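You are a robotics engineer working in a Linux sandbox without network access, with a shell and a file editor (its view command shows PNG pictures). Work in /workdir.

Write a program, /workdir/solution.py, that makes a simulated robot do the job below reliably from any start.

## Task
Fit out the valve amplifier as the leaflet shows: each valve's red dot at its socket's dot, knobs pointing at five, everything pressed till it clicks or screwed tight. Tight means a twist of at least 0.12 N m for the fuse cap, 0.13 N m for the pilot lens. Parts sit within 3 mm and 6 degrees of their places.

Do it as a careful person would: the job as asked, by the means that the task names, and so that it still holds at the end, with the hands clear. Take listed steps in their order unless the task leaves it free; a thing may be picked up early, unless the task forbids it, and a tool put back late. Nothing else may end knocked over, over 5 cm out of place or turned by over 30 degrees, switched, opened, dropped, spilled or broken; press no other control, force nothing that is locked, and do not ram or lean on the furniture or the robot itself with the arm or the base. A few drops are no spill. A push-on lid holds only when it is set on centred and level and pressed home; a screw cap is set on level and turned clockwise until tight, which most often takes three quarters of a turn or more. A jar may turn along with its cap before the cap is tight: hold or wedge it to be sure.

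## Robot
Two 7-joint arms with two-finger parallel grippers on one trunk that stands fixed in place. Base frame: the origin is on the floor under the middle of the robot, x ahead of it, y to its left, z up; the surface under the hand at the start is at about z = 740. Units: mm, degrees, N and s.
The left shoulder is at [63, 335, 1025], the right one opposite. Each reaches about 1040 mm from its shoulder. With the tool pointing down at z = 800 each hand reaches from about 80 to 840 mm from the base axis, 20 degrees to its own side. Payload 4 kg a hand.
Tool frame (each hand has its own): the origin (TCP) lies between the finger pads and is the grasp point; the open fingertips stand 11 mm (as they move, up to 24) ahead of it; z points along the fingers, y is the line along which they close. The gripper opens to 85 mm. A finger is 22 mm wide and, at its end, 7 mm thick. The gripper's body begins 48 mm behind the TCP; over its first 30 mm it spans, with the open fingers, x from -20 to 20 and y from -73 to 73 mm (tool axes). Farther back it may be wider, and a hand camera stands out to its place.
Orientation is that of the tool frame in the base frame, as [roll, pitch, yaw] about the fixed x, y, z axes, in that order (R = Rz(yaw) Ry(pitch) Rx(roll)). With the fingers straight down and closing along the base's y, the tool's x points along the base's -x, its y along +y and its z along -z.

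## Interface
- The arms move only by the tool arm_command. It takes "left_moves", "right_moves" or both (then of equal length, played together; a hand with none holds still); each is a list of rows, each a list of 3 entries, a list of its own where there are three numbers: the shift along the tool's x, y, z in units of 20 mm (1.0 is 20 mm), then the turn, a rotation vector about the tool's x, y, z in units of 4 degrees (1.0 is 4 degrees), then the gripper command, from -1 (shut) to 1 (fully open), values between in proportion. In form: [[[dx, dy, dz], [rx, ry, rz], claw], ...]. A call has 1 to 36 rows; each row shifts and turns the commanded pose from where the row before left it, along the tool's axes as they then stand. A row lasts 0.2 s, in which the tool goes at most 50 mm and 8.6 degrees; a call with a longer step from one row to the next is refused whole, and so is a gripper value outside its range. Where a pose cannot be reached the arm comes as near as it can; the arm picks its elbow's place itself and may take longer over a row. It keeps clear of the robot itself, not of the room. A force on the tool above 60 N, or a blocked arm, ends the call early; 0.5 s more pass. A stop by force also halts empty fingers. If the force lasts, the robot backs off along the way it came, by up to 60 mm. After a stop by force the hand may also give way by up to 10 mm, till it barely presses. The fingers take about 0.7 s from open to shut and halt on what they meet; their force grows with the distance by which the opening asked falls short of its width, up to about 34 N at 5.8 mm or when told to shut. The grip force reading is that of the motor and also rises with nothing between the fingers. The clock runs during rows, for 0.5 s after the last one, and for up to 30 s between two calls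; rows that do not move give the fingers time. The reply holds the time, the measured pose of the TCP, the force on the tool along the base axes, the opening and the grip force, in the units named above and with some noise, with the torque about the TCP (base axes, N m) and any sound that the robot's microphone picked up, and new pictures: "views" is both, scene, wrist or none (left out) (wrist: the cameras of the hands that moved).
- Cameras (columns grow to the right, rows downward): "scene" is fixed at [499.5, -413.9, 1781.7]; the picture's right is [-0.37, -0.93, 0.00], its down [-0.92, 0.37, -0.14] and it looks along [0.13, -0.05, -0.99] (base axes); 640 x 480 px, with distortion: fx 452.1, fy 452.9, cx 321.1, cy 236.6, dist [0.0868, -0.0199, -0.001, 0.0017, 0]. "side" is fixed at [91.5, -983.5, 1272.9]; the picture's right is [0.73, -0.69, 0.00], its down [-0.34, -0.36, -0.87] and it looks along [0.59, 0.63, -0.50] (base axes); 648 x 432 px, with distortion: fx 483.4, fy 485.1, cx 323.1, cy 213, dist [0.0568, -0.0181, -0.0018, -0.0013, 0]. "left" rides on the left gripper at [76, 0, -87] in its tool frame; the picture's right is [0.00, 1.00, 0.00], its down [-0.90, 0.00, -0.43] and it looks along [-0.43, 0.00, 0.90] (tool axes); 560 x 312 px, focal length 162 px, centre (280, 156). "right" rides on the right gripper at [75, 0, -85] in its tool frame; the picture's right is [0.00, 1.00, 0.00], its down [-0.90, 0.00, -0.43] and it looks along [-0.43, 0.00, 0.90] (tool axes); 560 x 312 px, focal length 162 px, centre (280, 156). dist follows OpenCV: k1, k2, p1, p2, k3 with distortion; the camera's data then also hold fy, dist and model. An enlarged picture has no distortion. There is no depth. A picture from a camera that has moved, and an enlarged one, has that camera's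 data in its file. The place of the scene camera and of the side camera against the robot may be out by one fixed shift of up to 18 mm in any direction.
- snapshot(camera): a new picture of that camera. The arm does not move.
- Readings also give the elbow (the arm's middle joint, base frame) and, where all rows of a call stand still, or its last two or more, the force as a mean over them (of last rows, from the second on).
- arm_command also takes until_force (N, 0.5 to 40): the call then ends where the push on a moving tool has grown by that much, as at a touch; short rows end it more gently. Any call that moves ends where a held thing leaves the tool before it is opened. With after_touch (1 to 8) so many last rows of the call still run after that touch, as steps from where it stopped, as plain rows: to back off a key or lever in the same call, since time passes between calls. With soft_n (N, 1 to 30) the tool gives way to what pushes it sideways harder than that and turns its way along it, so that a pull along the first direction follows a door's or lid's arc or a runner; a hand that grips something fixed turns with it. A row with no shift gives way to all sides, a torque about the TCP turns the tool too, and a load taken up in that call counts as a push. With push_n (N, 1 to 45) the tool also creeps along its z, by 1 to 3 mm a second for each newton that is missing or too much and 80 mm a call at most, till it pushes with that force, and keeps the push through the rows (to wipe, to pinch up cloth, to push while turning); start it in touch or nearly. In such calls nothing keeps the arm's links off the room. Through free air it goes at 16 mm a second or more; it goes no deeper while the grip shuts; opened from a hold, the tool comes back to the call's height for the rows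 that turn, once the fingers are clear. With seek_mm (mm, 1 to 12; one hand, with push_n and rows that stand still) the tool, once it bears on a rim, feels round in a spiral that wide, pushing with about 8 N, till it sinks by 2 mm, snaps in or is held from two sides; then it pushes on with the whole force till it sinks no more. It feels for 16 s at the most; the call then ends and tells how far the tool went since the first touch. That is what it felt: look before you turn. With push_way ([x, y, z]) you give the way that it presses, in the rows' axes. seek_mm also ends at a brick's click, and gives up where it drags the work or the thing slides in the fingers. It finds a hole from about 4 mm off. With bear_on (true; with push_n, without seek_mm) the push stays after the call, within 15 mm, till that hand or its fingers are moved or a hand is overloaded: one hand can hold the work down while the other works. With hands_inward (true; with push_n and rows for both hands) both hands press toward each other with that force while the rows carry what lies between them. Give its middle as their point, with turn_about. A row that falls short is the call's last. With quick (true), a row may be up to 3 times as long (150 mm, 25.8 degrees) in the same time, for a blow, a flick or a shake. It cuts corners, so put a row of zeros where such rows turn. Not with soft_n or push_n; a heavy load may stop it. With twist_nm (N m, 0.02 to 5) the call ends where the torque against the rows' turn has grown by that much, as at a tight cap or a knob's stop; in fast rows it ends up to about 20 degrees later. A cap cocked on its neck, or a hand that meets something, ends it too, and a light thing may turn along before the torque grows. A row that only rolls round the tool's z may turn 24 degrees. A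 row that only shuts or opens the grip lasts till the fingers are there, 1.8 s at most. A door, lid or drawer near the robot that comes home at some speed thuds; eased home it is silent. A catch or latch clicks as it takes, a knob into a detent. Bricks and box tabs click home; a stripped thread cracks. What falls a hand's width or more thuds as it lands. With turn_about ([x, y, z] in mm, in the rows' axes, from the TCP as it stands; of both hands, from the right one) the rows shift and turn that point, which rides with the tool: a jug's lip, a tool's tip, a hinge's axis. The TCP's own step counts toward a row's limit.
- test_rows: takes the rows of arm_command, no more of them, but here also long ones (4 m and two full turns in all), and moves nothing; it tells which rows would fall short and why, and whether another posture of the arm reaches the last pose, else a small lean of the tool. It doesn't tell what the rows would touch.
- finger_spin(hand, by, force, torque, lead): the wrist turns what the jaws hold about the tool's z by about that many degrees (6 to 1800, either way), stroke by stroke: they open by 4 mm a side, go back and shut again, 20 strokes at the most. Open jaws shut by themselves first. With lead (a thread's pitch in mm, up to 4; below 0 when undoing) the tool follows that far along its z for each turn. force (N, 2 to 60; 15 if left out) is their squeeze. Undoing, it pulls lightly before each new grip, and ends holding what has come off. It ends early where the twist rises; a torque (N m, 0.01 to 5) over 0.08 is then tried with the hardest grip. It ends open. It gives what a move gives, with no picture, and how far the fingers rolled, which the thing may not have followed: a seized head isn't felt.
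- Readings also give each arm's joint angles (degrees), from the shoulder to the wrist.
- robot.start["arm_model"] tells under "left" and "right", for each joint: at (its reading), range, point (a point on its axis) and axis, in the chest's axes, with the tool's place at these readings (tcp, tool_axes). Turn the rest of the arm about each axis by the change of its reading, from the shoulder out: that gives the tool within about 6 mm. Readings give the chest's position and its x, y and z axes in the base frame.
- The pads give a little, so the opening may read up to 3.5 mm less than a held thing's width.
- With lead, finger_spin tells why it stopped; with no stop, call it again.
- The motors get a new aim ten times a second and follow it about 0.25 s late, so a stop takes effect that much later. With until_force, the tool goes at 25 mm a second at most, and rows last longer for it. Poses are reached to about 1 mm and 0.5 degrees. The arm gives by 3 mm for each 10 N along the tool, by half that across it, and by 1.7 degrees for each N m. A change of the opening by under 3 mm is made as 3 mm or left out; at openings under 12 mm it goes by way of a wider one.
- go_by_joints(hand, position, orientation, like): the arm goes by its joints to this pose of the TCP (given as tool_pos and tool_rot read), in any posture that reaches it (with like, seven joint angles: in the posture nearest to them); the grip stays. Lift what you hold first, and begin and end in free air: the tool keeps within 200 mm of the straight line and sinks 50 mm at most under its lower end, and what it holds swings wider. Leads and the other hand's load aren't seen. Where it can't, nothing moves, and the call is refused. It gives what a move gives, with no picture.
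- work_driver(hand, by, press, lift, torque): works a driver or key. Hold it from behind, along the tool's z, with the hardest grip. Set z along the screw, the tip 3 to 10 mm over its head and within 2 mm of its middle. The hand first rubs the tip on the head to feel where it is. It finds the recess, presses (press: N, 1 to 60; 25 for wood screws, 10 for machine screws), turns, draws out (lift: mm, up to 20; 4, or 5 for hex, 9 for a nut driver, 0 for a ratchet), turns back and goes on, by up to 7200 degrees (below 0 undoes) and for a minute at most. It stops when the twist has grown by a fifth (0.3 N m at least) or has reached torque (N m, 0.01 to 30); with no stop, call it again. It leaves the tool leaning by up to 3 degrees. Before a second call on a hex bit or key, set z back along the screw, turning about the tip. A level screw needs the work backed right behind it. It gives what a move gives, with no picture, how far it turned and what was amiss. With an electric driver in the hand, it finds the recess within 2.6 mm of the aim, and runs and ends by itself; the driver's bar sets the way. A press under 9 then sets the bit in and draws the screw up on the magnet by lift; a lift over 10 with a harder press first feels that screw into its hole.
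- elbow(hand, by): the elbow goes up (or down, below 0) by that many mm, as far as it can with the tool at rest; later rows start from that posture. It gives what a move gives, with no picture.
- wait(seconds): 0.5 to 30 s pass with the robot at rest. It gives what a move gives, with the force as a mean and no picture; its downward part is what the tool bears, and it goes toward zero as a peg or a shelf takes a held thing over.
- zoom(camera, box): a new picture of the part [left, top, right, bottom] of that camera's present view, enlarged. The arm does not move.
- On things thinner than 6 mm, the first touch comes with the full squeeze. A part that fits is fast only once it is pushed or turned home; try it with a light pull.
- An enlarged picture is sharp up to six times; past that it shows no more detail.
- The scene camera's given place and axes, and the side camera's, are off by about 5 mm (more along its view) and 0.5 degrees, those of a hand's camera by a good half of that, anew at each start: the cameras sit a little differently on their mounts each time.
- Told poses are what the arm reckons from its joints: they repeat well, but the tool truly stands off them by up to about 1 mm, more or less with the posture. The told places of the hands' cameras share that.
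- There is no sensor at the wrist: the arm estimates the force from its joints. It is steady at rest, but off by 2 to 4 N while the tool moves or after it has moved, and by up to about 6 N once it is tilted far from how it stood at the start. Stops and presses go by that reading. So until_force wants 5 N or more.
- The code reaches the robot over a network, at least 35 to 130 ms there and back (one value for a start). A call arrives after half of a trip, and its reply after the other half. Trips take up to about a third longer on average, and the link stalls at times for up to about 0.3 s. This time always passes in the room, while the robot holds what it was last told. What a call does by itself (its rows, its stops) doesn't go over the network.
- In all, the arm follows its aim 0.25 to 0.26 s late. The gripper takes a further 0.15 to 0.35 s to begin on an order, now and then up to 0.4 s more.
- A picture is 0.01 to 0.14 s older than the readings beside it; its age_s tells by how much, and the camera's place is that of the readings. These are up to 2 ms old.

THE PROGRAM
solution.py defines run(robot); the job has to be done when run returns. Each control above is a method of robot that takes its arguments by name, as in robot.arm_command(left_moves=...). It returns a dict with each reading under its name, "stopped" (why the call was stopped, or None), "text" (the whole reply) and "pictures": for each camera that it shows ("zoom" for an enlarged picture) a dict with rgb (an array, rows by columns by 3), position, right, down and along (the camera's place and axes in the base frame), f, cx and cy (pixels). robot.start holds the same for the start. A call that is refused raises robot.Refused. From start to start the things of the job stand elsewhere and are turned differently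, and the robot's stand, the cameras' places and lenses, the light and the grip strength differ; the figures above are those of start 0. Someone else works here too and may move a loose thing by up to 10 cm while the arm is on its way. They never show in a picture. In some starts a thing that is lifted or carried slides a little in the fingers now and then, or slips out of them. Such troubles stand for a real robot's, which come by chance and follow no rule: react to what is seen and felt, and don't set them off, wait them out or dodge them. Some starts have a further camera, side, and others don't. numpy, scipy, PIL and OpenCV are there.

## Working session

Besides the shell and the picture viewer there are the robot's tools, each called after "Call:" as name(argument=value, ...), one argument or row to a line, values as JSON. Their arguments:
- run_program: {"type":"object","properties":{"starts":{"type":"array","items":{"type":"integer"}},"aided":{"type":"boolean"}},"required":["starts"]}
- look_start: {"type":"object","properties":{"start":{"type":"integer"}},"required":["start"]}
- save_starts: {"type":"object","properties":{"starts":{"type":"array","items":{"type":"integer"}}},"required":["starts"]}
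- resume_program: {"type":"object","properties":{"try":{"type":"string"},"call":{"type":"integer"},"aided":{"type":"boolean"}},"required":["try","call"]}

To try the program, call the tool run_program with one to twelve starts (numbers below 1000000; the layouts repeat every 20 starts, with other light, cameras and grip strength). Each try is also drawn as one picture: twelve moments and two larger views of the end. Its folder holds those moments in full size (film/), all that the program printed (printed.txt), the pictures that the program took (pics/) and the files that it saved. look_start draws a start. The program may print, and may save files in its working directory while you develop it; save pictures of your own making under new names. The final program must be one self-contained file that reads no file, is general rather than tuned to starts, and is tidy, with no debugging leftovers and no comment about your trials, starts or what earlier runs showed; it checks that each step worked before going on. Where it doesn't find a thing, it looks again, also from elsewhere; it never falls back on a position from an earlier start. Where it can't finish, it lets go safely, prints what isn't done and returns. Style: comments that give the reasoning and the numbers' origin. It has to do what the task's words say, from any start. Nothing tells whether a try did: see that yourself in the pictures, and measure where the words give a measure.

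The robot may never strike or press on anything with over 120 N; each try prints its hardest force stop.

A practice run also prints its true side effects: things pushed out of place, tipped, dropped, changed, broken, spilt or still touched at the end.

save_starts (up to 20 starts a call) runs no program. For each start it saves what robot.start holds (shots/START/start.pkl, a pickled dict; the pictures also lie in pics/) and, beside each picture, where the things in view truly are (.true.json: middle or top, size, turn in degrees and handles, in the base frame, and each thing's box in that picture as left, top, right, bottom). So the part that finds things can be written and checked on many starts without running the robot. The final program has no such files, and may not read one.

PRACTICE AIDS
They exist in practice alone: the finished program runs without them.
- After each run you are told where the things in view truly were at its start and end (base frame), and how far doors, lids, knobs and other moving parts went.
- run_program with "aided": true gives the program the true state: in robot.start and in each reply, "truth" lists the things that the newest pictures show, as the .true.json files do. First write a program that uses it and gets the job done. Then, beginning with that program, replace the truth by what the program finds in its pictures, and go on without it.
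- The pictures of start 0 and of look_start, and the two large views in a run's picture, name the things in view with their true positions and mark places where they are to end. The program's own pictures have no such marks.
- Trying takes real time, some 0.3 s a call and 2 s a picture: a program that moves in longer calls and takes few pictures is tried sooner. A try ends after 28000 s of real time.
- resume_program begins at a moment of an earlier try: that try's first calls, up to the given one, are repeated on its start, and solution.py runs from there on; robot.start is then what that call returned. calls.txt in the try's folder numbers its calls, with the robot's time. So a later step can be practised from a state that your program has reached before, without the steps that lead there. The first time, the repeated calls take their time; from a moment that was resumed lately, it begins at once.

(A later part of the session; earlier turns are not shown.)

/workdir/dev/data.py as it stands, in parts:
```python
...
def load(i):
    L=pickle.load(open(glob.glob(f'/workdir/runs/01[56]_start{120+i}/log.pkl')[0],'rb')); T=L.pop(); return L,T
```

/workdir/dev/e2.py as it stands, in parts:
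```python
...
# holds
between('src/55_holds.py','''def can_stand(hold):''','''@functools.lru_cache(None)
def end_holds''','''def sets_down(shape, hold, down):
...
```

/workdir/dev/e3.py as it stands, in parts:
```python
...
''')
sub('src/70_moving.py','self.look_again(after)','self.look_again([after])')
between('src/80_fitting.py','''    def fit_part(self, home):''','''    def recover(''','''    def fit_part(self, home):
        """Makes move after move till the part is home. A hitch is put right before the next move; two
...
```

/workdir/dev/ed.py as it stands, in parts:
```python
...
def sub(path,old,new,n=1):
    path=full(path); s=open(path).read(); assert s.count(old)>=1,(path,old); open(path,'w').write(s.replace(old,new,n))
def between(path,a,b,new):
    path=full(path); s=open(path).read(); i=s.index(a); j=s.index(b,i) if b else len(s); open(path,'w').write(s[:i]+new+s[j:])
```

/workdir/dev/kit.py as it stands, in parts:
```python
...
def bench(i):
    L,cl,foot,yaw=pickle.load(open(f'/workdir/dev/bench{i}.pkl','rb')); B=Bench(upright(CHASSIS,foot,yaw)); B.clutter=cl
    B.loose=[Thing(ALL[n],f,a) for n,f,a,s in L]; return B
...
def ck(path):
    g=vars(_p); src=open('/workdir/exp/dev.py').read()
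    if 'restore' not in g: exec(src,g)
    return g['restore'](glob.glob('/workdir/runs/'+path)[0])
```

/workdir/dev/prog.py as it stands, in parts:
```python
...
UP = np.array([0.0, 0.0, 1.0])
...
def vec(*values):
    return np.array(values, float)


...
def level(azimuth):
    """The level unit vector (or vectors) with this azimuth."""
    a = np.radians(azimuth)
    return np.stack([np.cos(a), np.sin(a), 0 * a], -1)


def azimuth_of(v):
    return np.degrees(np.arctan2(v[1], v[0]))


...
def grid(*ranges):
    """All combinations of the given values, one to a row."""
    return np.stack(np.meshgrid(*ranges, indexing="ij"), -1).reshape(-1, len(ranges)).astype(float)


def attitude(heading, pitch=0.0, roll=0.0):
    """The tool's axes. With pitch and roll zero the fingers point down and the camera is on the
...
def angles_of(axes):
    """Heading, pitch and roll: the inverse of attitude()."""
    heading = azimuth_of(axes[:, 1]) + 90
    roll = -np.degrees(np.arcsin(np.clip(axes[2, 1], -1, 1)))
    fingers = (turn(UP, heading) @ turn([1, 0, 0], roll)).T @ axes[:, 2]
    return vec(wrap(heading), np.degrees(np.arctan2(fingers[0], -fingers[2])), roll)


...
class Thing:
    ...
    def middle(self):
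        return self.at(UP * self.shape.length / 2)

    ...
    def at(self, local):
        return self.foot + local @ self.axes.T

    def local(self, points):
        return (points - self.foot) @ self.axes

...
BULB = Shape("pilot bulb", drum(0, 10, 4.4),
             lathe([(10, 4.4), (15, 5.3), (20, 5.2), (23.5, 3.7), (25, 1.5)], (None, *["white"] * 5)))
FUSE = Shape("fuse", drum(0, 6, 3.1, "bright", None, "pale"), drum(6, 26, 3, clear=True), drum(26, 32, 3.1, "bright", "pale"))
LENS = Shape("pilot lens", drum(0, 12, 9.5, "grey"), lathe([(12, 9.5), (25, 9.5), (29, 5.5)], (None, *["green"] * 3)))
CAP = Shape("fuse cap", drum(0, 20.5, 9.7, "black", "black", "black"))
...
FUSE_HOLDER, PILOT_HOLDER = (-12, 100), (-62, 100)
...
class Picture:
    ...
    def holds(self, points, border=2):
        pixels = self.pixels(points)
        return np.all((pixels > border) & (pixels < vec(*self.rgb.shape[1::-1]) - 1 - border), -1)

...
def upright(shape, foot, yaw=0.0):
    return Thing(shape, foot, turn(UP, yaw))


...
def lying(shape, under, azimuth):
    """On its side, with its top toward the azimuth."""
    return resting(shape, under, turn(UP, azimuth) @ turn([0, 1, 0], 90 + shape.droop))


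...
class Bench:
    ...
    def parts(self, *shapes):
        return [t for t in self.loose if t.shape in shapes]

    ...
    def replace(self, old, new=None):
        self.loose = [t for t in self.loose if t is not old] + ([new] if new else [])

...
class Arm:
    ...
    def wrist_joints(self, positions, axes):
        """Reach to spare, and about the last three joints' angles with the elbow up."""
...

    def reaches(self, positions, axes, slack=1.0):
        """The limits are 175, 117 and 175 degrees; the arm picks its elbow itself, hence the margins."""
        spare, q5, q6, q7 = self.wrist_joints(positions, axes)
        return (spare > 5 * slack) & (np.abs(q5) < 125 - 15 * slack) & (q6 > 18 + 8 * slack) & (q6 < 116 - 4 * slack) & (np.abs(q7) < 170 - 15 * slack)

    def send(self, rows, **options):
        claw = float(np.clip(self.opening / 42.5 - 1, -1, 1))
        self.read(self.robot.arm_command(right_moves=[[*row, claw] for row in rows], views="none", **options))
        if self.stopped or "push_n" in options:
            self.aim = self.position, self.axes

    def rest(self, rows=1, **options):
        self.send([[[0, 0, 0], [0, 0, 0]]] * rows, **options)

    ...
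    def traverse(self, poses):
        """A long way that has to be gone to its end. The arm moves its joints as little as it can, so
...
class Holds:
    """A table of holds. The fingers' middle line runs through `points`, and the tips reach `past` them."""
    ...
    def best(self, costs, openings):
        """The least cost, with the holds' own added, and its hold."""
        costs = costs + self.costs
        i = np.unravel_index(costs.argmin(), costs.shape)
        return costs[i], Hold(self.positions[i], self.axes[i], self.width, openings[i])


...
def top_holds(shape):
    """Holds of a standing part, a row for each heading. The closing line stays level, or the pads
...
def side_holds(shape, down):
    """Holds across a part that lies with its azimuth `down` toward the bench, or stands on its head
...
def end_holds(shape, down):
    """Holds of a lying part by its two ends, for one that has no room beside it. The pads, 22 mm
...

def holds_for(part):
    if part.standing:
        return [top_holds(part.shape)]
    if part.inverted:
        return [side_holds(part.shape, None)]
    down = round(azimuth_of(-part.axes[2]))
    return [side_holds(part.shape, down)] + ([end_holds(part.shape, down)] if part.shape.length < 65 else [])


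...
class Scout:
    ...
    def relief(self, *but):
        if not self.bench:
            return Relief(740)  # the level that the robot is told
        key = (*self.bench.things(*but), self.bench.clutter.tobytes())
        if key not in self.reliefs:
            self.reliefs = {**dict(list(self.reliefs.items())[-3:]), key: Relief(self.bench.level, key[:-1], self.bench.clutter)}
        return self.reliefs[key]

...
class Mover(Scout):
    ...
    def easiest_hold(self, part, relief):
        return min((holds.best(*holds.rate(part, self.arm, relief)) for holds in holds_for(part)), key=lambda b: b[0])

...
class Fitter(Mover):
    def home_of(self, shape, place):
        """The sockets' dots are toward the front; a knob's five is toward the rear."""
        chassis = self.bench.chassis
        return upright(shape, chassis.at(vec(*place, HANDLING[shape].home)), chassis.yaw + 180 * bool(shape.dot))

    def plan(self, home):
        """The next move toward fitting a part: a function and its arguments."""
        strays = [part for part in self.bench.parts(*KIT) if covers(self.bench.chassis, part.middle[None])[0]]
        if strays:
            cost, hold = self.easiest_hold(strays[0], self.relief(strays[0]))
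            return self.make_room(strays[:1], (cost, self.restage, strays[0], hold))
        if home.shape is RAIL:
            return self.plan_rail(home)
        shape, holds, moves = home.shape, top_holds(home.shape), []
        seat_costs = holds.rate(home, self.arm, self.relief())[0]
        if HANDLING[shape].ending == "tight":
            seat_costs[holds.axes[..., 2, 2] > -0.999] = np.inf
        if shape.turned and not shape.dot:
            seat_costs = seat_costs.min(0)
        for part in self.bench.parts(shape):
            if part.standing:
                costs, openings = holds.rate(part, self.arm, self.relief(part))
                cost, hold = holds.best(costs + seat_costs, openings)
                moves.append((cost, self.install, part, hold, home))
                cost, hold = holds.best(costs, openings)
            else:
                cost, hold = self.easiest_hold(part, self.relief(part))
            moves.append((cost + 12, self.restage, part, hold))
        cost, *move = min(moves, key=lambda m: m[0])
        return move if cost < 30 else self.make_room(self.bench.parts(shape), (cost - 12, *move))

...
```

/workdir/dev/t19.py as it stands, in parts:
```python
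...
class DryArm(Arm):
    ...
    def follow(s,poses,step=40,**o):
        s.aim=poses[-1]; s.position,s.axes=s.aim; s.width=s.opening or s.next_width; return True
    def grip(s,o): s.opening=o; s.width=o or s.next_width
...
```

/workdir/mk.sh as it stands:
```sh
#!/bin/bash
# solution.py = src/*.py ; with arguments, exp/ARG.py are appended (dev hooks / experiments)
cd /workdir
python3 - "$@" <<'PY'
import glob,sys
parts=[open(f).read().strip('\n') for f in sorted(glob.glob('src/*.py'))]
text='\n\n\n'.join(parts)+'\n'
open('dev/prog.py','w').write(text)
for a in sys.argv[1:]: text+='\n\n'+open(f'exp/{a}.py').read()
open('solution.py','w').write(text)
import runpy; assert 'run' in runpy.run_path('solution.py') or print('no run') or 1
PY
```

```bash
cd /workdir; cat dev/t51.py dev/kit.py dev/ed.py; cat exp/dev.py exp/job.py; ls runs | tail -12; ls runs/055_start228
```

```text
from t19 import *
for run,c in (('042_start213',415),('042_start213',441),('042_start216',311)):
    J=ck(f'{run}/ck_{c}.pkl'); J.__class__=Dry; J.arm.__class__=DryArm; J.shifted=set(); J.dead_ends=[]; B=J.bench; t0=time.time()
    home=J.home_of(*STEPS[len(B.fitted)]); print(run,c)
    for k in range(6):
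        J.note=''
        try: move,*args=J.plan(home); J.was_lying=not args[0].standing; r=move(*args)
        except Trouble as e: print('  FAIL',e); break
        print('  ',move.__name__,args[0].shape.name,args[0].middle[:2].round(),J.note,'%.0fs'%(time.time()-t0),flush=True)
        if r: break
from data import load,mont
import pickle,time,sys
from prog import *
np.set_printoptions(precision=2,suppress=True,linewidth=200)
cal=pickle.load(open('/workdir/dev/cal.pkl','rb'))
BYNAME={'rectifier valve':RECTIFIER,'power valve':POWER,'preamp valve':PREAMP,'shield can':CAN,'pilot bulb':BULB,'fuse':FUSE,'pilot lens':LENS,'fuse cap':CAP,'pointer knob':KNOB}
def setup(i):
    L,T=load(i); cam=Camera(); cam.error=cal[i][:6]; ch=Thing(CHASSIS,cal[i][6:9],turn(UP,cal[i][9]))
    P=[Picture(p,cam) for p in L]
    for p,d in zip(P,L): p.tag=d['tag']; p.thing=d.get('thing')
    pts=ch.at(np.c_[grid(np.arange(-90,20,6),np.arange(-170,170,6)),np.zeros(19*57)]); c=[]
    for p in P[:12]:
        uv=p.pixels(pts[p.holds(pts)]).round().astype(int); c.append(p.rgb[uv[:,1],uv[:,0]])
    cam.neutral=(np.median(np.concatenate(c),0)+3)*np.exp([-.05,0,.145])
    return P,T,ch
def overlay(p,things,k=2,others=()):
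    im=cv2.resize(p.rgb[:,:,::-1],None,fx=k,fy=k,interpolation=cv2.INTER_CUBIC)
    for t in things:
        s=Sight(t,p,[o for o in others if o is not t])
        for u in (p.pixels(t.at(s.edges[:,:3]))+.5)*k-.5: cv2.circle(im,tuple((u*16).astype(int)),12,(0,255,0),-1,cv2.LINE_AA,4)
    return im
def cropped(p,t,n=220,others=(),marg=1.25):
    c=p.pixels(t.middle); k=p.f/((t.middle-p.eye)@p.axes[:,2])*max(t.shape.size,14)*marg*2/n
    M=np.array([[k,0,c[0]-k*n/2],[0,k,c[1]-k*n/2]])
    im=cv2.warpAffine(p.rgb,M,(n,n),flags=cv2.WARP_INVERSE_MAP|cv2.INTER_CUBIC)[:,:,::-1].copy()
    s=Sight(t,p,others)
    for u in (p.pixels(t.at(s.edges[:,:3]))-M[:,2])/k: cv2.circle(im,tuple(map(int,u*16)),8,(0,255,0),-1,cv2.LINE_AA,4)
    cv2.putText(im,'%s %.2f'%(t.shape.name[:8],t.score),(2,12),0,.45,(0,255,255),1)
    return im
def wire(im,p,t,k=1,col=(0,255,0),solids=None):
    for s in (solids or t.shape.solids):
        c=t.at(s.corners); n=len(c)//2
        for i in range(n):
            for a,b in ((i,(i+1)%n),(n+i,n+(i+1)%n))+(((i,n+i),) if n<9 else ()):
                if min((c[a]-p.eye)@p.axes[:,2],(c[b]-p.eye)@p.axes[:,2])<5: continue
                u=((p.pixels(c[[a,b]])+.5)*k-.5)*16
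                if np.abs(u).max()<1e6: cv2.line(im,tuple(map(int,u[0])),tuple(map(int,u[1])),col,1,cv2.LINE_AA,4)
    return im
def big(p,k): return cv2.resize(p.rgb[:,:,::-1],None,fx=k,fy=k,interpolation=cv2.INTER_CUBIC)
DROOP={RECTIFIER:3.5,POWER:2,PREAMP:1}
def lying0(sh,xy,az,z=740):
    R=turn(UP,az)@turn([0,1,0],90+DROOP.get(sh,0)); return Thing(sh,vec(*xy,z+sh.radius-(0.5 if sh in(POWER,RECTIFIER) else 0))-R[:,2]*sh.length/2,R)
def from_truth(t,p,bench):
    sh=BYNAME[t['name']]; c=vec(*t['centre'])+[-.5,-.7,0]
    if t['tilt']>45: H=[lying0(sh,c[:2],a,bench) for a in ((t['yaw']+90,t['yaw']-90) if 'valve' in sh.name else range(0,360,15))]
    else: H=[Thing(sh,vec(*c[:2],t['foot_top_z'][0]-740+bench+(1 if 'valve' in sh.name else 0)),turn(UP,t['yaw']+(90 if sh is KNOB else -90)))]
    H=sorted(H,key=lambda h:-Sight(h,p,()).scores(h.foot[None],h.axes[None],1.5)[0])[:2]
    return max([fit(h,[p],step=1) for h in H],key=lambda f:f.score)
def sweep_of(run):
    L=pickle.load(open(f'/workdir/runs/{run}/log.pkl','rb')); err,neu,foot,yaw=L.pop(); cam=Camera(); cam.error=err; cam.neutral=neu
    return [Picture(d,cam,Thing(fingers(round(d['w'])),d['tp'],d['tR'])) for d in L], upright(CHASSIS,foot,yaw)
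def compare(B,T):
    out=[]; used=set()
    for t in T:
        n=t['name'].replace('glass fuse','fuse')
        if n not in BYNAME: continue
        c=vec(*t['centre']); m=[x for x in B.parts(BYNAME[n]) if np.linalg.norm(x.middle-c)<(10 if 'lens' in n else 5)]
        if not m: out.append('MISS %s %s t%d'%(n,t['centre'],t['tilt']))
        else:
            used.add(id(m[0]))
            if m[0].score<0.75: out.append('low %s %.2f'%(n,m[0].score))
    for x in B.parts(*KIT):
        if id(x) not in used and any(BYNAME.get(t['name'].replace('glass fuse','fuse')) is x.shape for t in T): out.append('EXTRA %s %s %s %.2f'%(x.shape.name,x.middle.round(),x.standing,x.score))
    out+=['none:'+s.name for s in {**HOLDERS,**KIT} if B.missing(s)]
    return out
import glob,json,os
def raw_pics(run):
    out=[]
    for f in sorted(glob.glob(f'/workdir/runs/{run}/pics/*_zoom.json')):
        d=json.load(open(f)); d['rgb']=cv2.imread(f[:-4]+'png')[:,:,::-1].copy(); out.append(d)
    return out
SWEEPS={int(r.split('start')[-1])%20:os.path.basename(r) for r in glob.glob('/workdir/runs/02[012]_start*')}
def sweep_of(run,n=17):
    run=SWEEPS.get(run,run); cam=Camera(); P=[Picture(d,cam) for d in raw_pics(run)[:n]]
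    for p in P:
        R=p.told_axes@np.array([[0,-.902,-.431],[1,0,0],[0,-.431,.902]]).T; p.hand=Thing(fingers(85),p.told_eye-R@vec(75,0,-85),R)
    return P,calibrate(chassis_in(P[:12],740),P,cam)
ALL={s.name:s for s in [*HOLDERS,*KIT,RAIL]}
def bench(i):
    L,cl,foot,yaw=pickle.load(open(f'/workdir/dev/bench{i}.pkl','rb')); B=Bench(upright(CHASSIS,foot,yaw)); B.clutter=cl
    B.loose=[Thing(ALL[n],f,a) for n,f,a,s in L]; return B
class FakeRobot:
    def __init__(s,i=0): s.start=pickle.load(open(f'/workdir/shots/{i}/start.pkl','rb'))
import prog as _p
def ck(path):
    g=vars(_p); src=open('/workdir/exp/dev.py').read()
    if 'restore' not in g: exec(src,g)
    return g['restore'](glob.glob('/workdir/runs/'+path)[0])
import os
def full(path):
    return '/workdir/'+path if os.path.exists('/workdir/'+path) else '/workdir/src/'+path+'.py'
def sub(path,old,new,n=1):
    path=full(path); s=open(path).read(); assert s.count(old)>=1,(path,old); open(path,'w').write(s.replace(old,new,n))
def between(path,a,b,new):
    path=full(path); s=open(path).read(); i=s.index(a); j=s.index(b,i) if b else len(s); open(path,'w').write(s[:i]+new+s[j:])
import pickle,time,os,sys,traceback,io
np.set_printoptions(precision=1,suppress=True,linewidth=220)
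T0=time.time(); LIMIT=2700
def say(*a): print('%4d %3d'%(time.time()-T0,DEV.calls),*a,file=open('log.txt','a'))
SHAPES={v.name:v for v in list(globals().values()) if isinstance(v,Shape)}
class Pk(pickle.Pickler):
    def persistent_id(s,o):
        if isinstance(o,Shape) and SHAPES.get(o.name) is o: return o.name
        if o is Hold: return '#Hold'
        if isinstance(o,Rb): return '#robot'
        if isinstance(o,Relief): return '#none'
    def reducer_override(s,o):
        if type(o).__module__==Thing.__module__ and not isinstance(o,(type,tuple)) and hasattr(o,'__dict__') and not callable(o):
            d=dict(o.__dict__)
            if isinstance(o,Picture): d['layers']=None; d.pop('tone',None)
            if 'reliefs' in d: d['reliefs']={}
            return (eval,('__import__("builtins").DEVNEW("%s")'%type(o).__name__,),d)
        return NotImplemented
class Un(pickle.Unpickler):
    def persistent_load(s,k): return DEV if k=='#robot' else Hold if k=='#Hold' else None if k=='#none' else SHAPES[k]
import builtins; builtins.DEVNEW=lambda n:object.__new__(globals()[n])
def save(o,name):
    with open(name,'wb') as f: Pk(f).dump(o)
def restore(name): return Un(open(name,'rb')).load()
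class Rb:
    calls=0; truth=[]; known=[]; pics=0; verbose=False
    def __init__(s,robot): s.robot=robot; s.start=robot.start
    def __getattr__(s,n):
        f=getattr(s.robot,n)
        if not callable(f) or isinstance(f,type): return f
        def g(**k):
            if time.time()-T0>LIMIT: raise TimeoutError
            r=f(**k); s.calls+=1
            if r.get('truth'):
                s.truth=r['truth']
                for x in s.truth:
                    m=[o for o in s.known if o['name']==x['name'] and np.linalg.norm(vec(*o['centre'])-x['centre'])<18]
                    if m:
                        o=m[0]
                        if np.linalg.norm(vec(*o['centre'])-x['centre'])>1.5 or abs(o['tilt']-x['tilt'])>=3 or (x['tilt']<45 and x['name'][-4:] in('alve','knob','rail') and abs(wrap(o['yaw']-x['yaw']))>=3):
                            say('MOVED',x['name'],o['centre'],o['yaw'],o['tilt'],'->',x['centre'],x['yaw'],x['tilt']); o.update(x)
                    else: s.known.append(dict(x))
            if 'right_tool_pos' in r:
                print(s.calls,n,*r['right_tool_pos'],*angles_of(Rotation.from_euler('xyz',r['right_tool_rot'],degrees=True).as_matrix()).round(1),*r['right_elbow'],*r['right_joint angles'],file=open('elbow.txt','a'))
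                extra=[l for l in r['text'].split('\n') if not l.startswith(('left_','right_','clock','chest','right joints allow','left joints allow','truth'))]
                opts={a:b for a,b in k.items() if a not in('right_moves','left_moves','views','push_way','like')}
                if s.verbose or opts or r['stopped'] or 'heard' in r['text']:
                    say('     ',n[:6],opts,np.array(r['right_tool_pos']),'F',np.array(r['right_force']),'w',r['right_width'],[e[:110] for e in extra if e])
            return r
        return g
DEV=Rb.__new__(Rb)
def desc(t):
    if t is None: return None
    s='%s %s %s s%.2f'%(t.shape.name,t.middle,'yaw%.1f'%t.yaw if t.standing else 'L%.0f'%azimuth_of(t.axes[:,2]),t.score)
    T=[x for x in DEV.truth if np.linalg.norm(vec(*x['centre'])-t.middle)<25 and x['name'][-4:]==t.shape.name[-4:]]
    return s+''.join(' [T %s %s y%s t%s]'%('',(vec(*x['centre'])-t.middle),x['yaw'],x['tilt']) for x in T)
def show(x):
    if isinstance(x,Thing): return desc(x)
    if isinstance(x,Picture): return 'pic'
    if isinstance(x,Shape): return x.name
    if isinstance(x,(list,tuple)): return '('+', '.join(str(show(y)) for y in x[:8])+')'
    if isinstance(x,np.ndarray) and x.shape==(3,3): return 'A%s'%angles_of(x)
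    if isinstance(x,np.ndarray) and x.size>12: return 'arr'
    if isinstance(x,float): return '%.2f'%x
    return x
def trace(cls,*names):
    for n in names:
        def mk(f,n):
            def g(self,*a,**k):
                say('>',n,*map(show,a))
                try: r=f(self,*a,**k)
                except Trouble as e: say('!',n,e); raise
                if r is not None: say('<',n,show(r))
                return r
            return g
        if hasattr(cls,n): setattr(cls,n,mk(getattr(cls,n),n))
def park(robot):
    s=robot.start; R=Rotation.from_euler('xyz',s['left_tool_rot'],degrees=True).as_matrix()
    robot.arm_command(left_moves=[[list(map(float,R.T@(vec(380,480,1080)-s['left_tool_pos'])/16/20)),[0,0,0],1]]*16,views='none')
trace(Scout,'examine','look_again'); trace(Mover,'grasp','put_down','nudge','restage'); trace(Fitter,'install','inspect','recover','make_room','fit_part')
_fp=Fitter.fit_part
def fit_part(s,h): _fp(s,h); save(s,'ck_%d.pkl'%DEV.calls)
Fitter.fit_part=fit_part
_ts=Scout.take_stock
def take_stock(s,*a):
    _ts(s,*a); say('STOCK missing',{k.name:s.bench.missing(k) for k in {**HOLDERS,**KIT} if s.bench.missing(k)}); save(s,'ck_%d.pkl'%DEV.calls)
Scout.take_stock=take_stock
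def spy(s):
    if not DEV.truth or not s.held: return
    DEV.snapshot(camera='right'); c=s.carried(); T=[x for x in DEV.truth if x['name'][-4:]==c.shape.name[-4:] and np.linalg.norm(vec(*x['centre'])-c.middle)<40]
    say('INHAND',c.shape.name,'A',angles_of(s.arm.axes),'w',s.arm.width,[(vec(*x['centre'])-c.middle,x['yaw'],x['tilt']) for x in T],'yaw %.0f'%c.yaw)
    DEV.known[:]=[o for o in DEV.known if np.linalg.norm(vec(*o['centre'])-c.middle)>40 or o['name'][-4:]!=c.shape.name[-4:]]
_tv=Scout.travel
def travel(s,*a): _tv(s,*a); spy(s)
Scout.travel=travel
_run=run
def run(robot):
    DEV.__init__(robot); r=open('/workdir/dev/resume.txt').read().split(); DEV.verbose='v' in r
    try:
        if robot.start['clock']>0:
            J=restore('/workdir/runs/%s/ck_%s.pkl'%tuple(r[:2])); J=J[0] if isinstance(J,tuple) else J; DEV.calls=int(r[1]); J.__class__=Fitter; J.arm.clicked=False
            for s in STEPS[len(J.bench.fitted):]: J.fit_part(J.home_of(*s))
        else: _run(DEV)
    except Exception: say('CRASH',traceback.format_exc()[-900:]); print('CRASH')
052_start226
052_start227
052_start233
053_start224
054_start224
054_start225
054_start227
055_start228
055_start229
055_start230
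055_start234
055_start235
calls.txt
ck_1000.pkl
ck_1027.pkl
ck_1054.pkl
ck_1081.pkl
ck_1107.pkl
ck_1133.pkl
ck_127.pkl
ck_144.pkl
ck_187.pkl
ck_234.pkl
ck_277.pkl
ck_294.pkl
ck_359.pkl
ck_378.pkl
ck_444.pkl
ck_492.pkl
ck_565.pkl
ck_615.pkl
ck_660.pkl
ck_682.pkl
ck_699.pkl
ck_754.pkl
ck_765.pkl
ck_791.pkl
ck_817.pkl
ck_843.pkl
ck_870.pkl
ck_896.pkl
ck_922.pkl
ck_949.pkl
ck_975.pkl
elbow.txt
film
film.png
log.txt
pics
printed.txt
solution.py
```

```bash
cd /workdir; cat dev/t19.py; cat src/45_relief.py; cat hs.sh lg.sh
```

```text
from kit import *
# dry run of the planner with the real travel / look
class Dry(Fitter):
    note=''
    def look_again(s,*a): pass
    def approach(s,part,p,a,o): s.rise(); s.arm.grip(o); s.travel(p,a)
    def grasp(s,part,hold):
        s.arm.next_width=hold.width; Fitter.grasp(s,part,hold)
    def let_go(s,o): s.note+=' A%s o%.0f'%(angles_of(s.arm.aim[1]).round(),o); Fitter.let_go(s,o)
    def examine(s,p):
        s.arm.opening=85; s.close_look(p); way=azimuth_of(p.axes[:,2])
        s.note+=' at%s'%p.middle[:2].round()
        if not p.standing:
            if p.shape.dot: s.close_look(p,way+vec(90,-90,45,-45,135,-135))
            if p.shape is CAN:
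                for e in (0,180):
                    s.close_look(p,[way+e]); eye=s.arm.aim[0]+s.arm.aim[1]@s.arm.eye; c=unit(eye-p.middle)@level(way+e)
                    if c<0.45: print('   steep lid view',p.middle,c)
            return lying(p.shape,vec(*p.middle[:2],s.bench.level),azimuth_of(p.axes[:,2]))
        if p.shape.dot:
            p=p.moved(0,turn(UP,np.random.uniform(0,360))) if s.was_lying else p
            s.close_look(p,p.yaw+vec(0,20,-20,180,40,-40,150,-150))
        return p
    def insert(s,p,a,h): s.arm.go(p,a)
    def set_right(s,h):
        s.arm.opening=85; s.close_look(h)
        if h.shape.dot: s.close_look(h,h.yaw+vec(0,15,-15))
    def nudge(s,part,st): s.shifted.add(part.shape); s.travel(st.start+31*UP,st.axes); s.bench.replace(part,st.after); shove(s.bench,part,st); s.note+=' c%.1f %s %s rolled=%s'%(st[0],st[4].round(),angles_of(st[3]).round(),st[5])
def shove(B,part,st):
    d=st.after.middle-part.middle; L=np.linalg.norm(d); u=d/L
    for o in B.parts(*KIT):
        v=o.middle-part.middle
        if o is not st.after and not o.standing and np.linalg.norm(v-u*(v@u))<18 and 0<v@u<L+56: B.replace(o,o.moved(u*(L+56-v@u)))
class DryArm(Arm):
    next_width=0
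    def follow(s,poses,step=40,**o):
        s.aim=poses[-1]; s.position,s.axes=s.aim; s.width=s.opening or s.next_width; return True
    def grip(s,o): s.opening=o; s.width=o or s.next_width
    def picture(s,*a): return None
    def feel(s,p,f=6): s.position=p+SLIDE*UP; s.aim=s.position,s.axes; return True
def dry(i):
    J=Dry(FakeRobot(i)); J.bench=bench(i); J.arm.__class__=DryArm; J.was_lying=False
    B=J.bench
    if not B.parts(RAIL):
        for st in B.parts(STAND): B.loose+=[upright(RAIL,st.at(vec(x,0,4)),st.yaw+90) for x in (-24,24)]
    if B.missing(RECTIFIER)<0:
        r=[t for t in B.parts(RECTIFIER) if t.standing][0]; r.shape=POWER
    return J
if __name__=='__main__':
  V='-v' in sys.argv; Q='-q' in sys.argv
  for i in [int(a) for a in sys.argv[1:] if a[0]!='-']:
    J=dry(i); t0=time.time(); n=0; print('== layout',i,{k.name:J.bench.missing(k) for k in {**HOLDERS,**KIT} if J.bench.missing(k)})
    for p in [] if Q else J.bench.parts(*KIT):
        try: J.examine(p)
        except Trouble as e: print('  LOOKFAIL',p.shape.name,p.middle,e)
    for shape,place in STEPS[:6]+STEPS[-2:] if Q else STEPS:
        home=J.home_of(shape,place)
        for k in range(6):
            J.note=''
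            try: move,*args=J.plan(home); J.was_lying=not args[0].standing; r=move(*args); n+=1
            except Trouble as e: print('  FAIL',shape.name,e,[p.middle.round() for p in J.bench.parts(shape)]); J.held=None; break
            if V or move.__name__=='nudge' or args[0].shape is not shape or k>2 or 'via' in J.note: print('  ',move.__name__,args[0].shape.name,args[0].middle[:2].round(),'S' if args[0].standing else 'L',J.note,flush=True)
            if r: break
    print('   moves',n,'%.0fs'%(time.time()-t0),flush=True)
@functools.lru_cache(64)
def heights_of(thing):
    """For each solid of the thing: the map's cells under it and the height of its top there."""
    found = []
    for solid in thing.shape.solids:
        corners = thing.at(solid.corners)[:, :2] - MAP_CORNER
        low, high = np.clip([corners.min(0), corners.max(0) + 2], 0, MAP_SIZE).astype(int)
        cells = grid(np.arange(low[0], high[0]), np.arange(low[1], high[1]))
        enter, leave = solid.crossing(thing.local(np.insert(cells + MAP_CORNER, 2, 0, 1)), thing.axes[2:])
        found.append((tuple(cells[leave > enter].astype(int).T), leave[leave > enter]))
    return found


class Relief:
    """Heights above the bench in cells of 1 mm, grown sideways by each of MARGINS. What is above
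    them is clear, and stays clear on the way straight up."""

    MARGINS = (1, 2, 3, 5, 10)

    def __init__(self, level_z, things=(), clutter=None):
        self.level = float(level_z)
        heights = np.zeros(MAP_SIZE, np.uint8)
        if clutter is not None:
            heights[:] = 25 * np.kron(clutter, np.ones((2, 2), np.uint8))  # the guitar's knobs and their block
            heights[:, -150:] = 100  # the guitar
        for thing in things:
            for cells, top in heights_of(thing):
                heights[cells] = np.maximum(heights[cells], np.clip(np.ceil(top - level_z), 0, 255))
        self.grown = {m: cv2.dilate(heights, cv2.getStructuringElement(cv2.MORPH_ELLIPSE, (2 * m + 1,) * 2)) for m in self.MARGINS}

    def under(self, points, margin):
        cells = np.clip(np.rint(points[..., :2] - MAP_CORNER.astype(np.float32)).astype(np.int32), 0, MAP_SIZE - 1)
        return self.level + self.grown[margin][cells[..., 0], cells[..., 1]]

    def gaps(self, points, positions, axes, margin):
        """For each tool pose, how far the tool's points are above the grown relief."""
        frames = np.float32(np.concatenate([axes, (positions - [*MAP_CORNER, self.level])[..., None]], -1))
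        points, gaps = np.float32(np.insert(points, 3, 1, 1).T), []
        for i in range(0, len(frames), 20):
            x, y, z = frames[i:i + 20].transpose(1, 0, 2) @ points
            gaps += list((z - cv2.remap(self.grown[margin], y, x, cv2.INTER_NEAREST, borderMode=cv2.BORDER_REPLICATE)).min(1))
        return np.array(gaps)

    def room(self, points, positions, axes):
        """For each tool pose, the widest margin (up to 5) that it keeps; 0 if it would touch."""
        room, clear = np.zeros(len(positions)), np.arange(len(positions))
        for margin in self.MARGINS[:-1]:
            clear = clear[self.gaps(points, positions[clear], axes[clear], margin) > 1 + 0.2 * margin]
            room[clear] = margin
        return room
#!/bin/bash
# hitch summary
for r in runs/$1*; do echo "== $r $(tail -1 $r/log.txt | awk '{print $1}')s $(grep -m1 STOCK $r/log.txt | sed 's/.*missing//') $(grep -h finger $r/log.txt | grep -o 'rolled: [0-9]*' | awk '{printf $2" "}')"; grep ' ! \|> nudge\|CRASH\|left the tool' $r/log.txt | grep -v '! \(restage\|install\|fit_part\) .*\(no longer\|met some\|did not shut\)' | sed "s/ valve//g; s/'//g; s/  */ /g; s/\[ /[/g; s/^ *[0-9]* //; s/ s[0-9].*//" | cut -c1-${W:-90} | head -${N:-14}; done
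#!/bin/bash
# lg.sh RUNPREFIX [from] [n] ; G=extra grep -v pattern ; P=only lines matching
for r in runs/$1*; do echo "== $r"; sed -n '/STOCK/,$p' $r/log.txt | grep -v '8} .*\[\]$\|> inspect\|DONE\|> exam\|> approach\|> grasp\|> put_down\|< install'"${G:+\\|$G}" | grep "${P:-.}" | sed "s/stopped in row [0-9]* (right hand): the force on the tool changed by as much as was asked[^']*/TOUCH/; s/stopped in row 10 (right hand): it sank[^']*/SANK/; s/the right tool went since the first touch:/went/; s/ valve//g; s/Hold(.*//; s/ s0.00//g; s/arm_co //; s/array//g; s/'//g; s/  */ /g; s/\[ /[/g; s/ \]/]/g; s/^ *[0-9]* //" | cut -c1-${W:-200} | tail -n +${2:-1} | head -${3:-80}; done
```

```bash
cd /workdir; ./mk.sh dev job; cd dev; cat > t60.py <<'E'
from t19 import *
J=ck('055_start228/ck_765.pkl'); a=J.arm; B=J.bench
print(a.links,a.shoulder)
for t in B.loose: print(t.shape.name,t.middle,t.standing)
cap=B.parts(CAP)[0]
out=azimuth_of(cap.middle-a.shoulder)
for p in (30,40,45,50,54,58,62,66,70,75,80):
    A=attitude(out,p); print(p,np.array(a.wrist_joints(cap.middle,A)),a.reaches(cap.middle,A),np.array(a.wrist_joints(cap.middle+60*UP,A)))
E
python3 t60.py
```

```text
[420.8 314.4 309.5] [  60.1 -330.1 1024.9]
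valve rack [ 644.4 -215.1  750.9] True
rail stand [ 802.9 -195.2  749.9] True
fuse block [ 595.1 -768.4  747.9] True
guard rail [ 826.2 -199.   813.9] True
guard rail [ 778.6 -193.   813.9] True
knob [ 579.3 -506.1  750.5] True
knob [ 530.7 -419.2  750.5] True
knob [ 514.1 -557.9  750.5] True
fuse cap [ 815.9 -935.2  750.1] True
30 [-78.2  -0.   59.5  -0. ] False [-79.9  -0.   63.7   0. ]
40 [-34.9  -0.   47.2   0. ] False [-34.3  -0.   51.7   0. ]
45 [-16.2  -0.   40.7   0. ] False [-14.1  -0.   45.3   0. ]
50 [ 0.2 -0.  32.5  0. ] False [ 4.   0.  31.9 -0. ]
54 [11.5 -0.  16.9  0. ] False [16.7 -0.  19.2  0. ]
58 [20.9  0.   7.2 -0. ] False [27.7  0.   9.6 -0. ]
62 [  28.4 -180.     1.1  180. ] False [36.9 -0.   1.1  0. ]
66 [  33.8  180.     8.5 -180. ] False [  44.1  180.     6.6 -180. ]
70 [  37.1 -180.    15.3  180. ] False [  49.2 -180.    13.7 -180. ]
75 [  38.3  180.    22.8 -180. ] False [  52.6  180.    21.8 -180. ]
80 [  36.  -180.    29.4 -180. ] False [ 52.6 180.   29.  180. ]
```

```bash
cd /workdir; cat > dev/t61.py <<'E'
import json,glob,numpy as np
sh=np.array([63,-335])
for i in range(20):
    T={}
    for f in glob.glob(f'/workdir/shots/{i}/pics/*.true.json'):
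        d=json.load(open(f)); d=d if isinstance(d,list) else d.get('things',d)
        for t in d:
            if 'centre' in t: T[(t['name'],tuple(t['centre']))]=t
    L=sorted(((np.linalg.norm(np.array(c[:2])-sh),n,c) for (n,c),t in T.items() if any(k in n for k in ('valve','can','bulb','fuse','lens','knob')) and 'amplifier' not in n),reverse=True)
    print(i,[(int(d),n[:10],c[:2]) for d,n,c in L[:3]])
E
python3 dev/t61.py; python3 - <<'E'
import pickle,numpy as np
for i in range(20):
    L,cl,foot,yaw=pickle.load(open(f'/workdir/dev/bench{i}.pkl','rb'))
    R=sorted(((int(np.linalg.norm(f[:2]-[63,-335])),n,f[:2].round().tolist(),'S' if a[2,2]>.7 else 'L') for n,f,a,s in L if 'rail' not in n),reverse=True)
    print(i,R[:3])
E
```

```text
0 [(730, 'glass fuse', (659.0, -757.0)), (669, 'rectifier ', (717.0, -192.0)), (659, 'preamp val', (717.0, -248.0))]
1 [(690, 'pilot bulb', (651.0, -697.0)), (654, 'glass fuse', (605.0, -702.0)), (651, 'preamp val', (709.0, -248.0))]
2 [(631, 'glass fuse', (577.0, -702.0)), (589, 'rectifier ', (624.0, -153.0)), (578, 'pointer kn', (572.0, -609.0))]
3 [(678, 'glass fuse', (626.0, -714.0)), (650, 'preamp val', (708.0, -248.0)), (632, 'rectifier ', (661.0, -128.0))]
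4 [(692, 'preamp val', (746.0, -220.0)), (652, 'fuse cap', (473.0, -843.0)), (629, 'rectifier ', (657.0, -126.0))]
5 [(672, 'pointer kn', (619.0, -713.0)), (652, 'rectifier ', (674.0, -107.0)), (648, 'preamp val', (705.0, -245.0))]
6 [(694, 'rectifier ', (716.0, -98.0)), (662, 'preamp val', (721.0, -260.0)), (659, 'glass fuse', (601.0, -717.0))]
7 [(799, 'pilot bulb', (721.0, -790.0)), (658, 'rectifier ', (705.0, -189.0)), (652, 'preamp val', (714.0, -297.0))]
8 [(897, 'fuse cap', (787.0, -865.0)), (662, 'rectifier ', (671.0, -72.0)), (658, 'pilot bulb', (621.0, -684.0))]
9 [(662, 'rectifier ', (688.0, -116.0)), (655, 'preamp val', (717.0, -291.0)), (600, 'power valv', (645.0, -189.0))]
10 [(871, 'pilot bulb', (794.0, -810.0)), (658, 'rectifier ', (705.0, -189.0)), (648, 'preamp val', (705.0, -245.0))]
11 [(650, 'preamp val', (705.0, -231.0)), (648, 'pointer kn', (577.0, -730.0)), (621, 'rectifier ', (662.0, -169.0))]
12 [(882, 'fuse cap', (844.0, -746.0)), (622, 'preamp val', (679.0, -248.0)), (612, 'rectifier ', (641.0, -133.0))]
13 [(692, 'preamp val', (749.0, -243.0)), (664, 'rectifier ', (688.0, -109.0)), (641, 'power valv', (657.0, -93.0))]
14 [(806, 'pilot bulb', (719.0, -804.0)), (658, 'rectifier ', (705.0, -189.0)), (656, 'glass fuse', (607.0, -703.0))]
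15 [(687, 'fuse cap', (635.0, -716.0)), (685, 'rectifier ', (722.0, -147.0)), (678, 'pilot bulb', (564.0, -792.0))]
16 [(737, 'pilot bulb', (584.0, -857.0)), (710, 'shield can', (742.0, -126.0)), (658, 'rectifier ', (705.0, -189.0))]
17 [(815, 'fuse cap', (764.0, -752.0)), (686, 'rectifier ', (721.0, -141.0)), (653, 'preamp val', (712.0, -259.0))]
18 [(815, 'glass fuse', (739.0, -792.0)), (695, 'rectifier ', (730.0, -139.0)), (648, 'preamp val', (705.0, -245.0))]
19 [(871, 'pilot bulb', (770.0, -845.0)), (671, 'rectifier ', (709.0, -150.0)), (659, 'preamp val', (710.0, -206.0))]
0 [(754, 'fuse block', [666.0, -787.0], 'S'), (729, 'fuse', [658.0, -757.0], 'S'), (668, 'rectifier valve', [716.0, -193.0], 'S')]
1 [(843, 'pilot lens', [782.0, -776.0], 'L'), (690, 'pilot bulb', [652.0, -697.0], 'S'), (666, 'fuse block', [600.0, -731.0], 'S')]
2 [(829, 'pilot lens', [703.0, -863.0], 'L'), (652, 'fuse block', [582.0, -730.0], 'S'), (631, 'fuse', [577.0, -702.0], 'S')]
3 [(691, 'fuse block', [621.0, -743.0], 'S'), (678, 'fuse', [626.0, -713.0], 'S'), (649, 'preamp valve', [707.0, -247.0], 'S')]
4 [(747, 'fuse block', [689.0, -744.0], 'S'), (741, 'fuse', [700.0, -715.0], 'S'), (698, 'preamp valve', [746.0, -191.0], 'L')]
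5 [(854, 'fuse block', [773.0, -811.0], 'S'), (844, 'fuse', [778.0, -783.0], 'S'), (671, 'knob', [619.0, -712.0], 'S')]
6 [(719, 'rectifier valve', [750.0, -123.0], 'L'), (671, 'fuse block', [594.0, -746.0], 'S'), (663, 'power valve', [693.0, -125.0], 'L')]
7 [(799, 'pilot bulb', [720.0, -790.0], 'S'), (672, 'fuse block', [583.0, -762.0], 'S'), (658, 'rectifier valve', [705.0, -189.0], 'S')]
8 [(896, 'fuse cap', [787.0, -864.0], 'S'), (718, 'pilot lens', [668.0, -722.0], 'L'), (701, 'rectifier valve', [714.0, -73.0], 'L')]
9 [(765, 'fuse block', [712.0, -742.0], 'S'), (755, 'fuse', [719.0, -710.0], 'S'), (684, 'preamp valve', [746.0, -291.0], 'L')]
10 [(871, 'pilot bulb', [793.0, -811.0], 'S'), (693, 'power valve', [718.0, -106.0], 'L'), (676, 'fuse block', [587.0, -762.0], 'S')]
11 [(791, 'pilot lens', [646.0, -870.0], 'S'), (751, 'fuse block', [680.0, -765.0], 'S'), (730, 'fuse', [675.0, -734.0], 'S')]
12 [(882, 'fuse cap', [843.0, -746.0], 'S'), (769, 'pilot lens', [615.0, -871.0], 'S'), (689, 'fuse block', [601.0, -765.0], 'S')]
13 [(700, 'preamp valve', [754.0, -215.0], 'L'), (649, 'rectifier valve', [686.0, -152.0], 'L'), (634, 'fuse block', [553.0, -737.0], 'S')]
14 [(806, 'pilot bulb', [719.0, -804.0], 'S'), (801, 'pilot lens', [679.0, -848.0], 'L'), (673, 'fuse block', [607.0, -733.0], 'S')]
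15 [(767, 'fuse block', [675.0, -799.0], 'S'), (760, 'fuse', [686.0, -770.0], 'S'), (686, 'fuse cap', [634.0, -716.0], 'S')]
16 [(815, 'pilot lens', [783.0, -716.0], 'L'), (736, 'pilot bulb', [584.0, -856.0], 'S'), (721, 'shield can', [759.0, -147.0], 'L')]
17 [(815, 'fuse cap', [764.0, -752.0], 'S'), (686, 'rectifier valve', [721.0, -141.0], 'S'), (680, 'fuse block', [608.0, -741.0], 'S')]
18 [(819, 'fuse block', [725.0, -818.0], 'S'), (815, 'fuse', [738.0, -793.0], 'S'), (658, 'rectifier valve', [688.0, -126.0], 'L')]
19 [(871, 'pilot bulb', [769.0, -845.0], 'S'), (721, 'fuse block', [642.0, -766.0], 'S'), (705, 'fuse', [645.0, -735.0], 'S')]
```

```bash
cd /workdir/dev; python3 - <<'E'
from ed import *
between('55_holds','def holds_for(part):',None,'''def far_holds(part, outward):
    """Holds of a part at the end of the arm's reach, with the fingers nearly in line with the forearm
    and their lowest corner just above the bench. A part that lies askew will turn between them."""
    pitch, past, lift = grid(range(46, 63, 2), (6, 2), (2, 4, 7)).T
    axes, hull = attitude(outward, pitch), part.at(part.shape.hull)
    heights = hull[:, 2].min() + lift + 11 * np.sin(np.radians(pitch)) + past * np.cos(np.radians(pitch))
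    points = part.middle + np.outer(heights - part.middle[2], UP)
    return Holds(np.ptp(hull @ level(outward + 90)), part.axes.T @ axes, part.local(points), past, 8 + pitch / 12 + 3 / past + lift / 10)


def holds_for(part, shoulder):
    """The tables of holds that suit the part as it rests."""
    down, line = round(azimuth_of(-part.axes[2])), part.middle - shoulder
    if part.standing:
        tables = [top_holds(part.shape)]
    elif part.inverted:
        tables = [side_holds(part.shape, None)]
    else:
        tables = [side_holds(part.shape, down)] + ([end_holds(part.shape, down)] if part.shape.length < 65 else [])
    # Up to 850 mm from the shoulder the hand can still lean by as little as 25 degrees.
    return tables + ([far_holds(part, azimuth_of(line))] if np.linalg.norm(line[:2]) > 850 else [])
''')
sub('70_moving','for holds in holds_for(part))','for holds in holds_for(part, self.arm.shoulder))')
sub('80_fitting','''                cost, hold = holds.best(costs, openings)
            else:
                cost, hold = self.easiest_hold(part, self.relief(part))
''','''            cost, hold = self.easiest_hold(part, self.relief(part))
''')
between('50_arm','    def reaches(','    def send(','''    def reaches(self, positions, axes, slack=1.0):
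        """The limits are 175, 117 and 175 degrees; the arm picks its elbow itself, hence the margins.
        A nearly straight wrist has to whirl round at every sideways move: it is kept for full stretch."""
        spare, q5, q6, q7 = self.wrist_joints(positions, axes)
        bent = q6 > np.where((spare < 35 - 10 * slack) & (np.abs(q5) < 25 - 10 * slack), 6 + 2 * slack, 18 + 8 * slack)
        return (spare > 5 * slack) & (np.abs(q5) < 125 - 15 * slack) & bent & (q6 < 116 - 4 * slack) & (np.abs(q7) < 170 - 15 * slack)

''')
E
cd ..; ./mk.sh dev job; cd dev; cat > t62.py <<'E'
from t19 import *
for kind,d,az in [('cap',968,0),('cap',985,0),('cap',930,0),('bulb',950,0),('lens',900,0),('lens',900,45),('lens',940,20),('lens',940,90),('lens',940,135),('lens',940,180),('fuse',900,50)]:
    J=ck('055_start228/ck_765.pkl'); J.__class__=Dry; J.arm.__class__=DryArm; J.shifted=set(); J.dead_ends=[]; B=J.bench; t0=time.time()
    cap=B.parts(CAP)[0]; out=azimuth_of(cap.middle-J.arm.shoulder); p=vec(*(J.arm.shoulder+level(out)*d)[:2],B.level)
    sh={'cap':CAP,'bulb':BULB,'lens':LENS,'fuse':FUSE}[kind]
    B.replace(cap,upright(sh,p,0) if kind in('cap','bulb') else lying(sh,p,out+az))
    home=J.home_of(sh,FUSE_HOLDER); print(kind,d,az)
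    for k in range(6):
        J.note=''
        try: move,*args=J.plan(home); J.was_lying=not args[0].standing; A=angles_of(args[0].axes@args[1].axes).round() if move.__name__!='nudge' else ''; r=move(*args)
        except Trouble as e: print('  FAIL',e); break
        print('  ',move.__name__,args[0].shape.name,args[0].middle[:2].round(),A,J.note,'%.0fs'%(time.time()-t0),flush=True)
        if r: break
E
python3 t62.py
```

```text
cap 968 0Traceback (most recent call last):
  File "/workdir/dev/t62.py", line 10, in <module>
    try: move,*args=J.plan(home); J.was_lying=not args[0].standing; A=angles_of(args[0].axes@args[1].axes).round() if move.__name__!='nudge' else ''; r=move(*args)
                                                                                                                                                        ~~~~^^^^^^^
  File "/workdir/dev/prog.py", line 1646, in restage
    self.put_down()
    ~~~~~~~~~~~~~^^
  File "/workdir/dev/prog.py", line 1634, in put_down
    self.travel(position + SLIDE * UP, axes)
    ~~~~~~~~~~~^^^^^^^^^^^^^^^^^^^^^^^^^^^^^
  File "/workdir/dev/prog.py", line 1331, in travel
    arm.traverse(way)
    ~~~~~~~~~~~~^^^^^
  File "/workdir/dev/prog.py", line 990, in traverse
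    self.read(self.robot.elbow(hand="right", by=300))
              ^^^^^^^^^^^^^^^^
  File "<string>", line 29, in __getattr__
  File "<string>", line 29, in __getattr__
  File "<string>", line 29, in __getattr__
  [Previous line repeated 992 more times]
RecursionError: maximum recursion depth exceeded
```

```bash
cd /workdir/dev; python3 - <<'E'
from ed import *
sub('dev/t19.py',"    def grip(s,o): s.opening=o","    def traverse(s,p): s.follow(p)\n    def grip(s,o): s.opening=o")
E
python3 t62.py
```

```text
cap 968 0Traceback (most recent call last):
  File "/workdir/dev/t62.py", line 10, in <module>
    try: move,*args=J.plan(home); J.was_lying=not args[0].standing; A=angles_of(args[0].axes@args[1].axes).round() if move.__name__!='nudge' else ''; r=move(*args)
                                                                                                                                                        ~~~~^^^^^^^
  File "/workdir/dev/prog.py", line 1646, in restage
    self.put_down()
    ~~~~~~~~~~~~~^^
  File "/workdir/dev/prog.py", line 1639, in put_down
    self.let_go(opening)
    ~~~~~~~~~~~^^^^^^^^^
  File "/workdir/dev/t19.py", line 9, in let_go
    def let_go(s,o): s.note+=' A%s o%.0f'%(angles_of(s.arm.aim[1]).round(),o); Fitter.let_go(s,o)
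                                                                               ~~~~~~~~~~~~~^^^^^
  File "/workdir/dev/prog.py", line 1591, in let_go
    self.arm.rest(5)
    ~~~~~~~~~~~~~^^^
  File "/workdir/dev/prog.py", line 951, in rest
    self.send([[[0, 0, 0], [0, 0, 0]]] * rows, **options)
    ~~~~~~~~~^^^^^^^^^^^^^^^^^^^^^^^^^^^^^^^^^^^^^^^^^^^^
  File "/workdir/dev/prog.py", line 946, in send
    self.read(self.robot.arm_command(right_moves=[[*row, claw] for row in rows], views="none", **options))
              ^^^^^^^^^^^^^^^^^^^^^^
  File "<string>", line 29, in __getattr__
  File "<string>", line 29, in __getattr__
  File "<string>", line 29, in __getattr__
  [Previous line repeated 990 more times]
RecursionError: maximum recursion depth exceeded
```

```bash
cd /workdir/dev; python3 - <<'E'
from ed import *
sub('dev/t19.py',"    def grip(s,o): s.opening=o","    def rest(s,*a): pass\n    def grip(s,o): s.opening=o")
E
python3 t62.py
```

```text
cap 968 0
   restage fuse cap [ 816. -935.] [-39.  48.   0.]  A[66. 48.  0.] o39 at[ 444. -570.] 1s
   install fuse cap [ 444. -570.] [-30.   0.  -0.]  A[-0.  0. -0.] o40 2s
cap 985 0
  FAIL the arm has no way there
cap 930 0
   restage fuse cap [ 786. -911.] [-60.  44.  -0.]  A[60. 44. -0.] o40 at[ 444. -570.] 1s
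   install fuse cap [ 444. -570.] [-30.   0.  -0.]  A[-0.  0. -0.] o40 1s
bulb 950 0
   restage pilot bulb [ 802. -924.] [-45.  44.  -0.]  A[60. 44. -0.] o30 at[ 444. -570.] 1s
   install pilot bulb [ 444. -570.] [-30. -12.  -0.]  A[120. -12.  -0.] o22 2s
lens 900 0
   nudge pilot lens [ 763. -893.]   c8.2 [ 27. -21.  -0.] [-14.  24. -24.] rolled=False 2s
   restage pilot lens [ 786. -911.] [-39.  45.  -0.]  A[-135.   45.   -0.] o39 at[ 444. -570.] 3s
   restage pilot lens [ 444. -570.] [-135.  -28.   -0.]  A[-150.   62.   -0.] o39 at[ 444. -570.] 5s
   install pilot lens [ 444. -570.] [-30.   0.  -0.]  A[-0.  0. -0.] o39 5s
lens 900 45
   restage pilot lens [ 763. -893.] [-174.  -45.   15.]  A[-105.  -45.    0.] o39 at[ 444. -570.] 1s
   restage pilot lens [ 444. -570.] [ 75. -28.  -0.]  A[-150.   62.   -0.] o39 at[ 444. -570.] 2s
   install pilot lens [ 444. -570.] [-30.   0.  -0.]  A[-0.  0. -0.] o39 3s
lens 940 20
   restage pilot lens [ 794. -918.] [-19.  45.  -0.]  A[-135.   45.   -0.] o39 at[ 444. -570.] 2s
   restage pilot lens [ 444. -570.] [-135.  -28.   -0.]  A[-150.   62.   -0.] o39 at[ 444. -570.] 3s
   install pilot lens [ 444. -570.] [-30.   0.  -0.]  A[-0.  0. -0.] o39 4s
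lens 940 90
   restage pilot lens [ 794. -918.] [-39.  45.   0.]  A[-15.   0.   0.] o49 at[ 444. -570.] 0s
   restage pilot lens [ 444. -570.] [ 75. -28.  -0.]  A[-150.   62.   -0.] o39 at[ 444. -570.] 2s
   install pilot lens [ 444. -570.] [-30.   0.  -0.]  A[-0.  0. -0.] o39 3s
lens 940 135
  FAIL the fingers can't get at the pilot lens
lens 940 180
   restage pilot lens [ 794. -918.] [-39.  45.  15.]  A[105. -45.  -0.] o39 at[ 444. -570.] 0s
   install pilot lens [ 444. -570.] [-30.   0.  -0.]  A[-0.  0. -0.] o39 1s
fuse 900 50
   nudge fuse [ 763. -893.]   c4.5 [33.  7.  0.] [ 11.  24. -24.] rolled=False 2s
  FAIL the fingers can't get at the fuse
```

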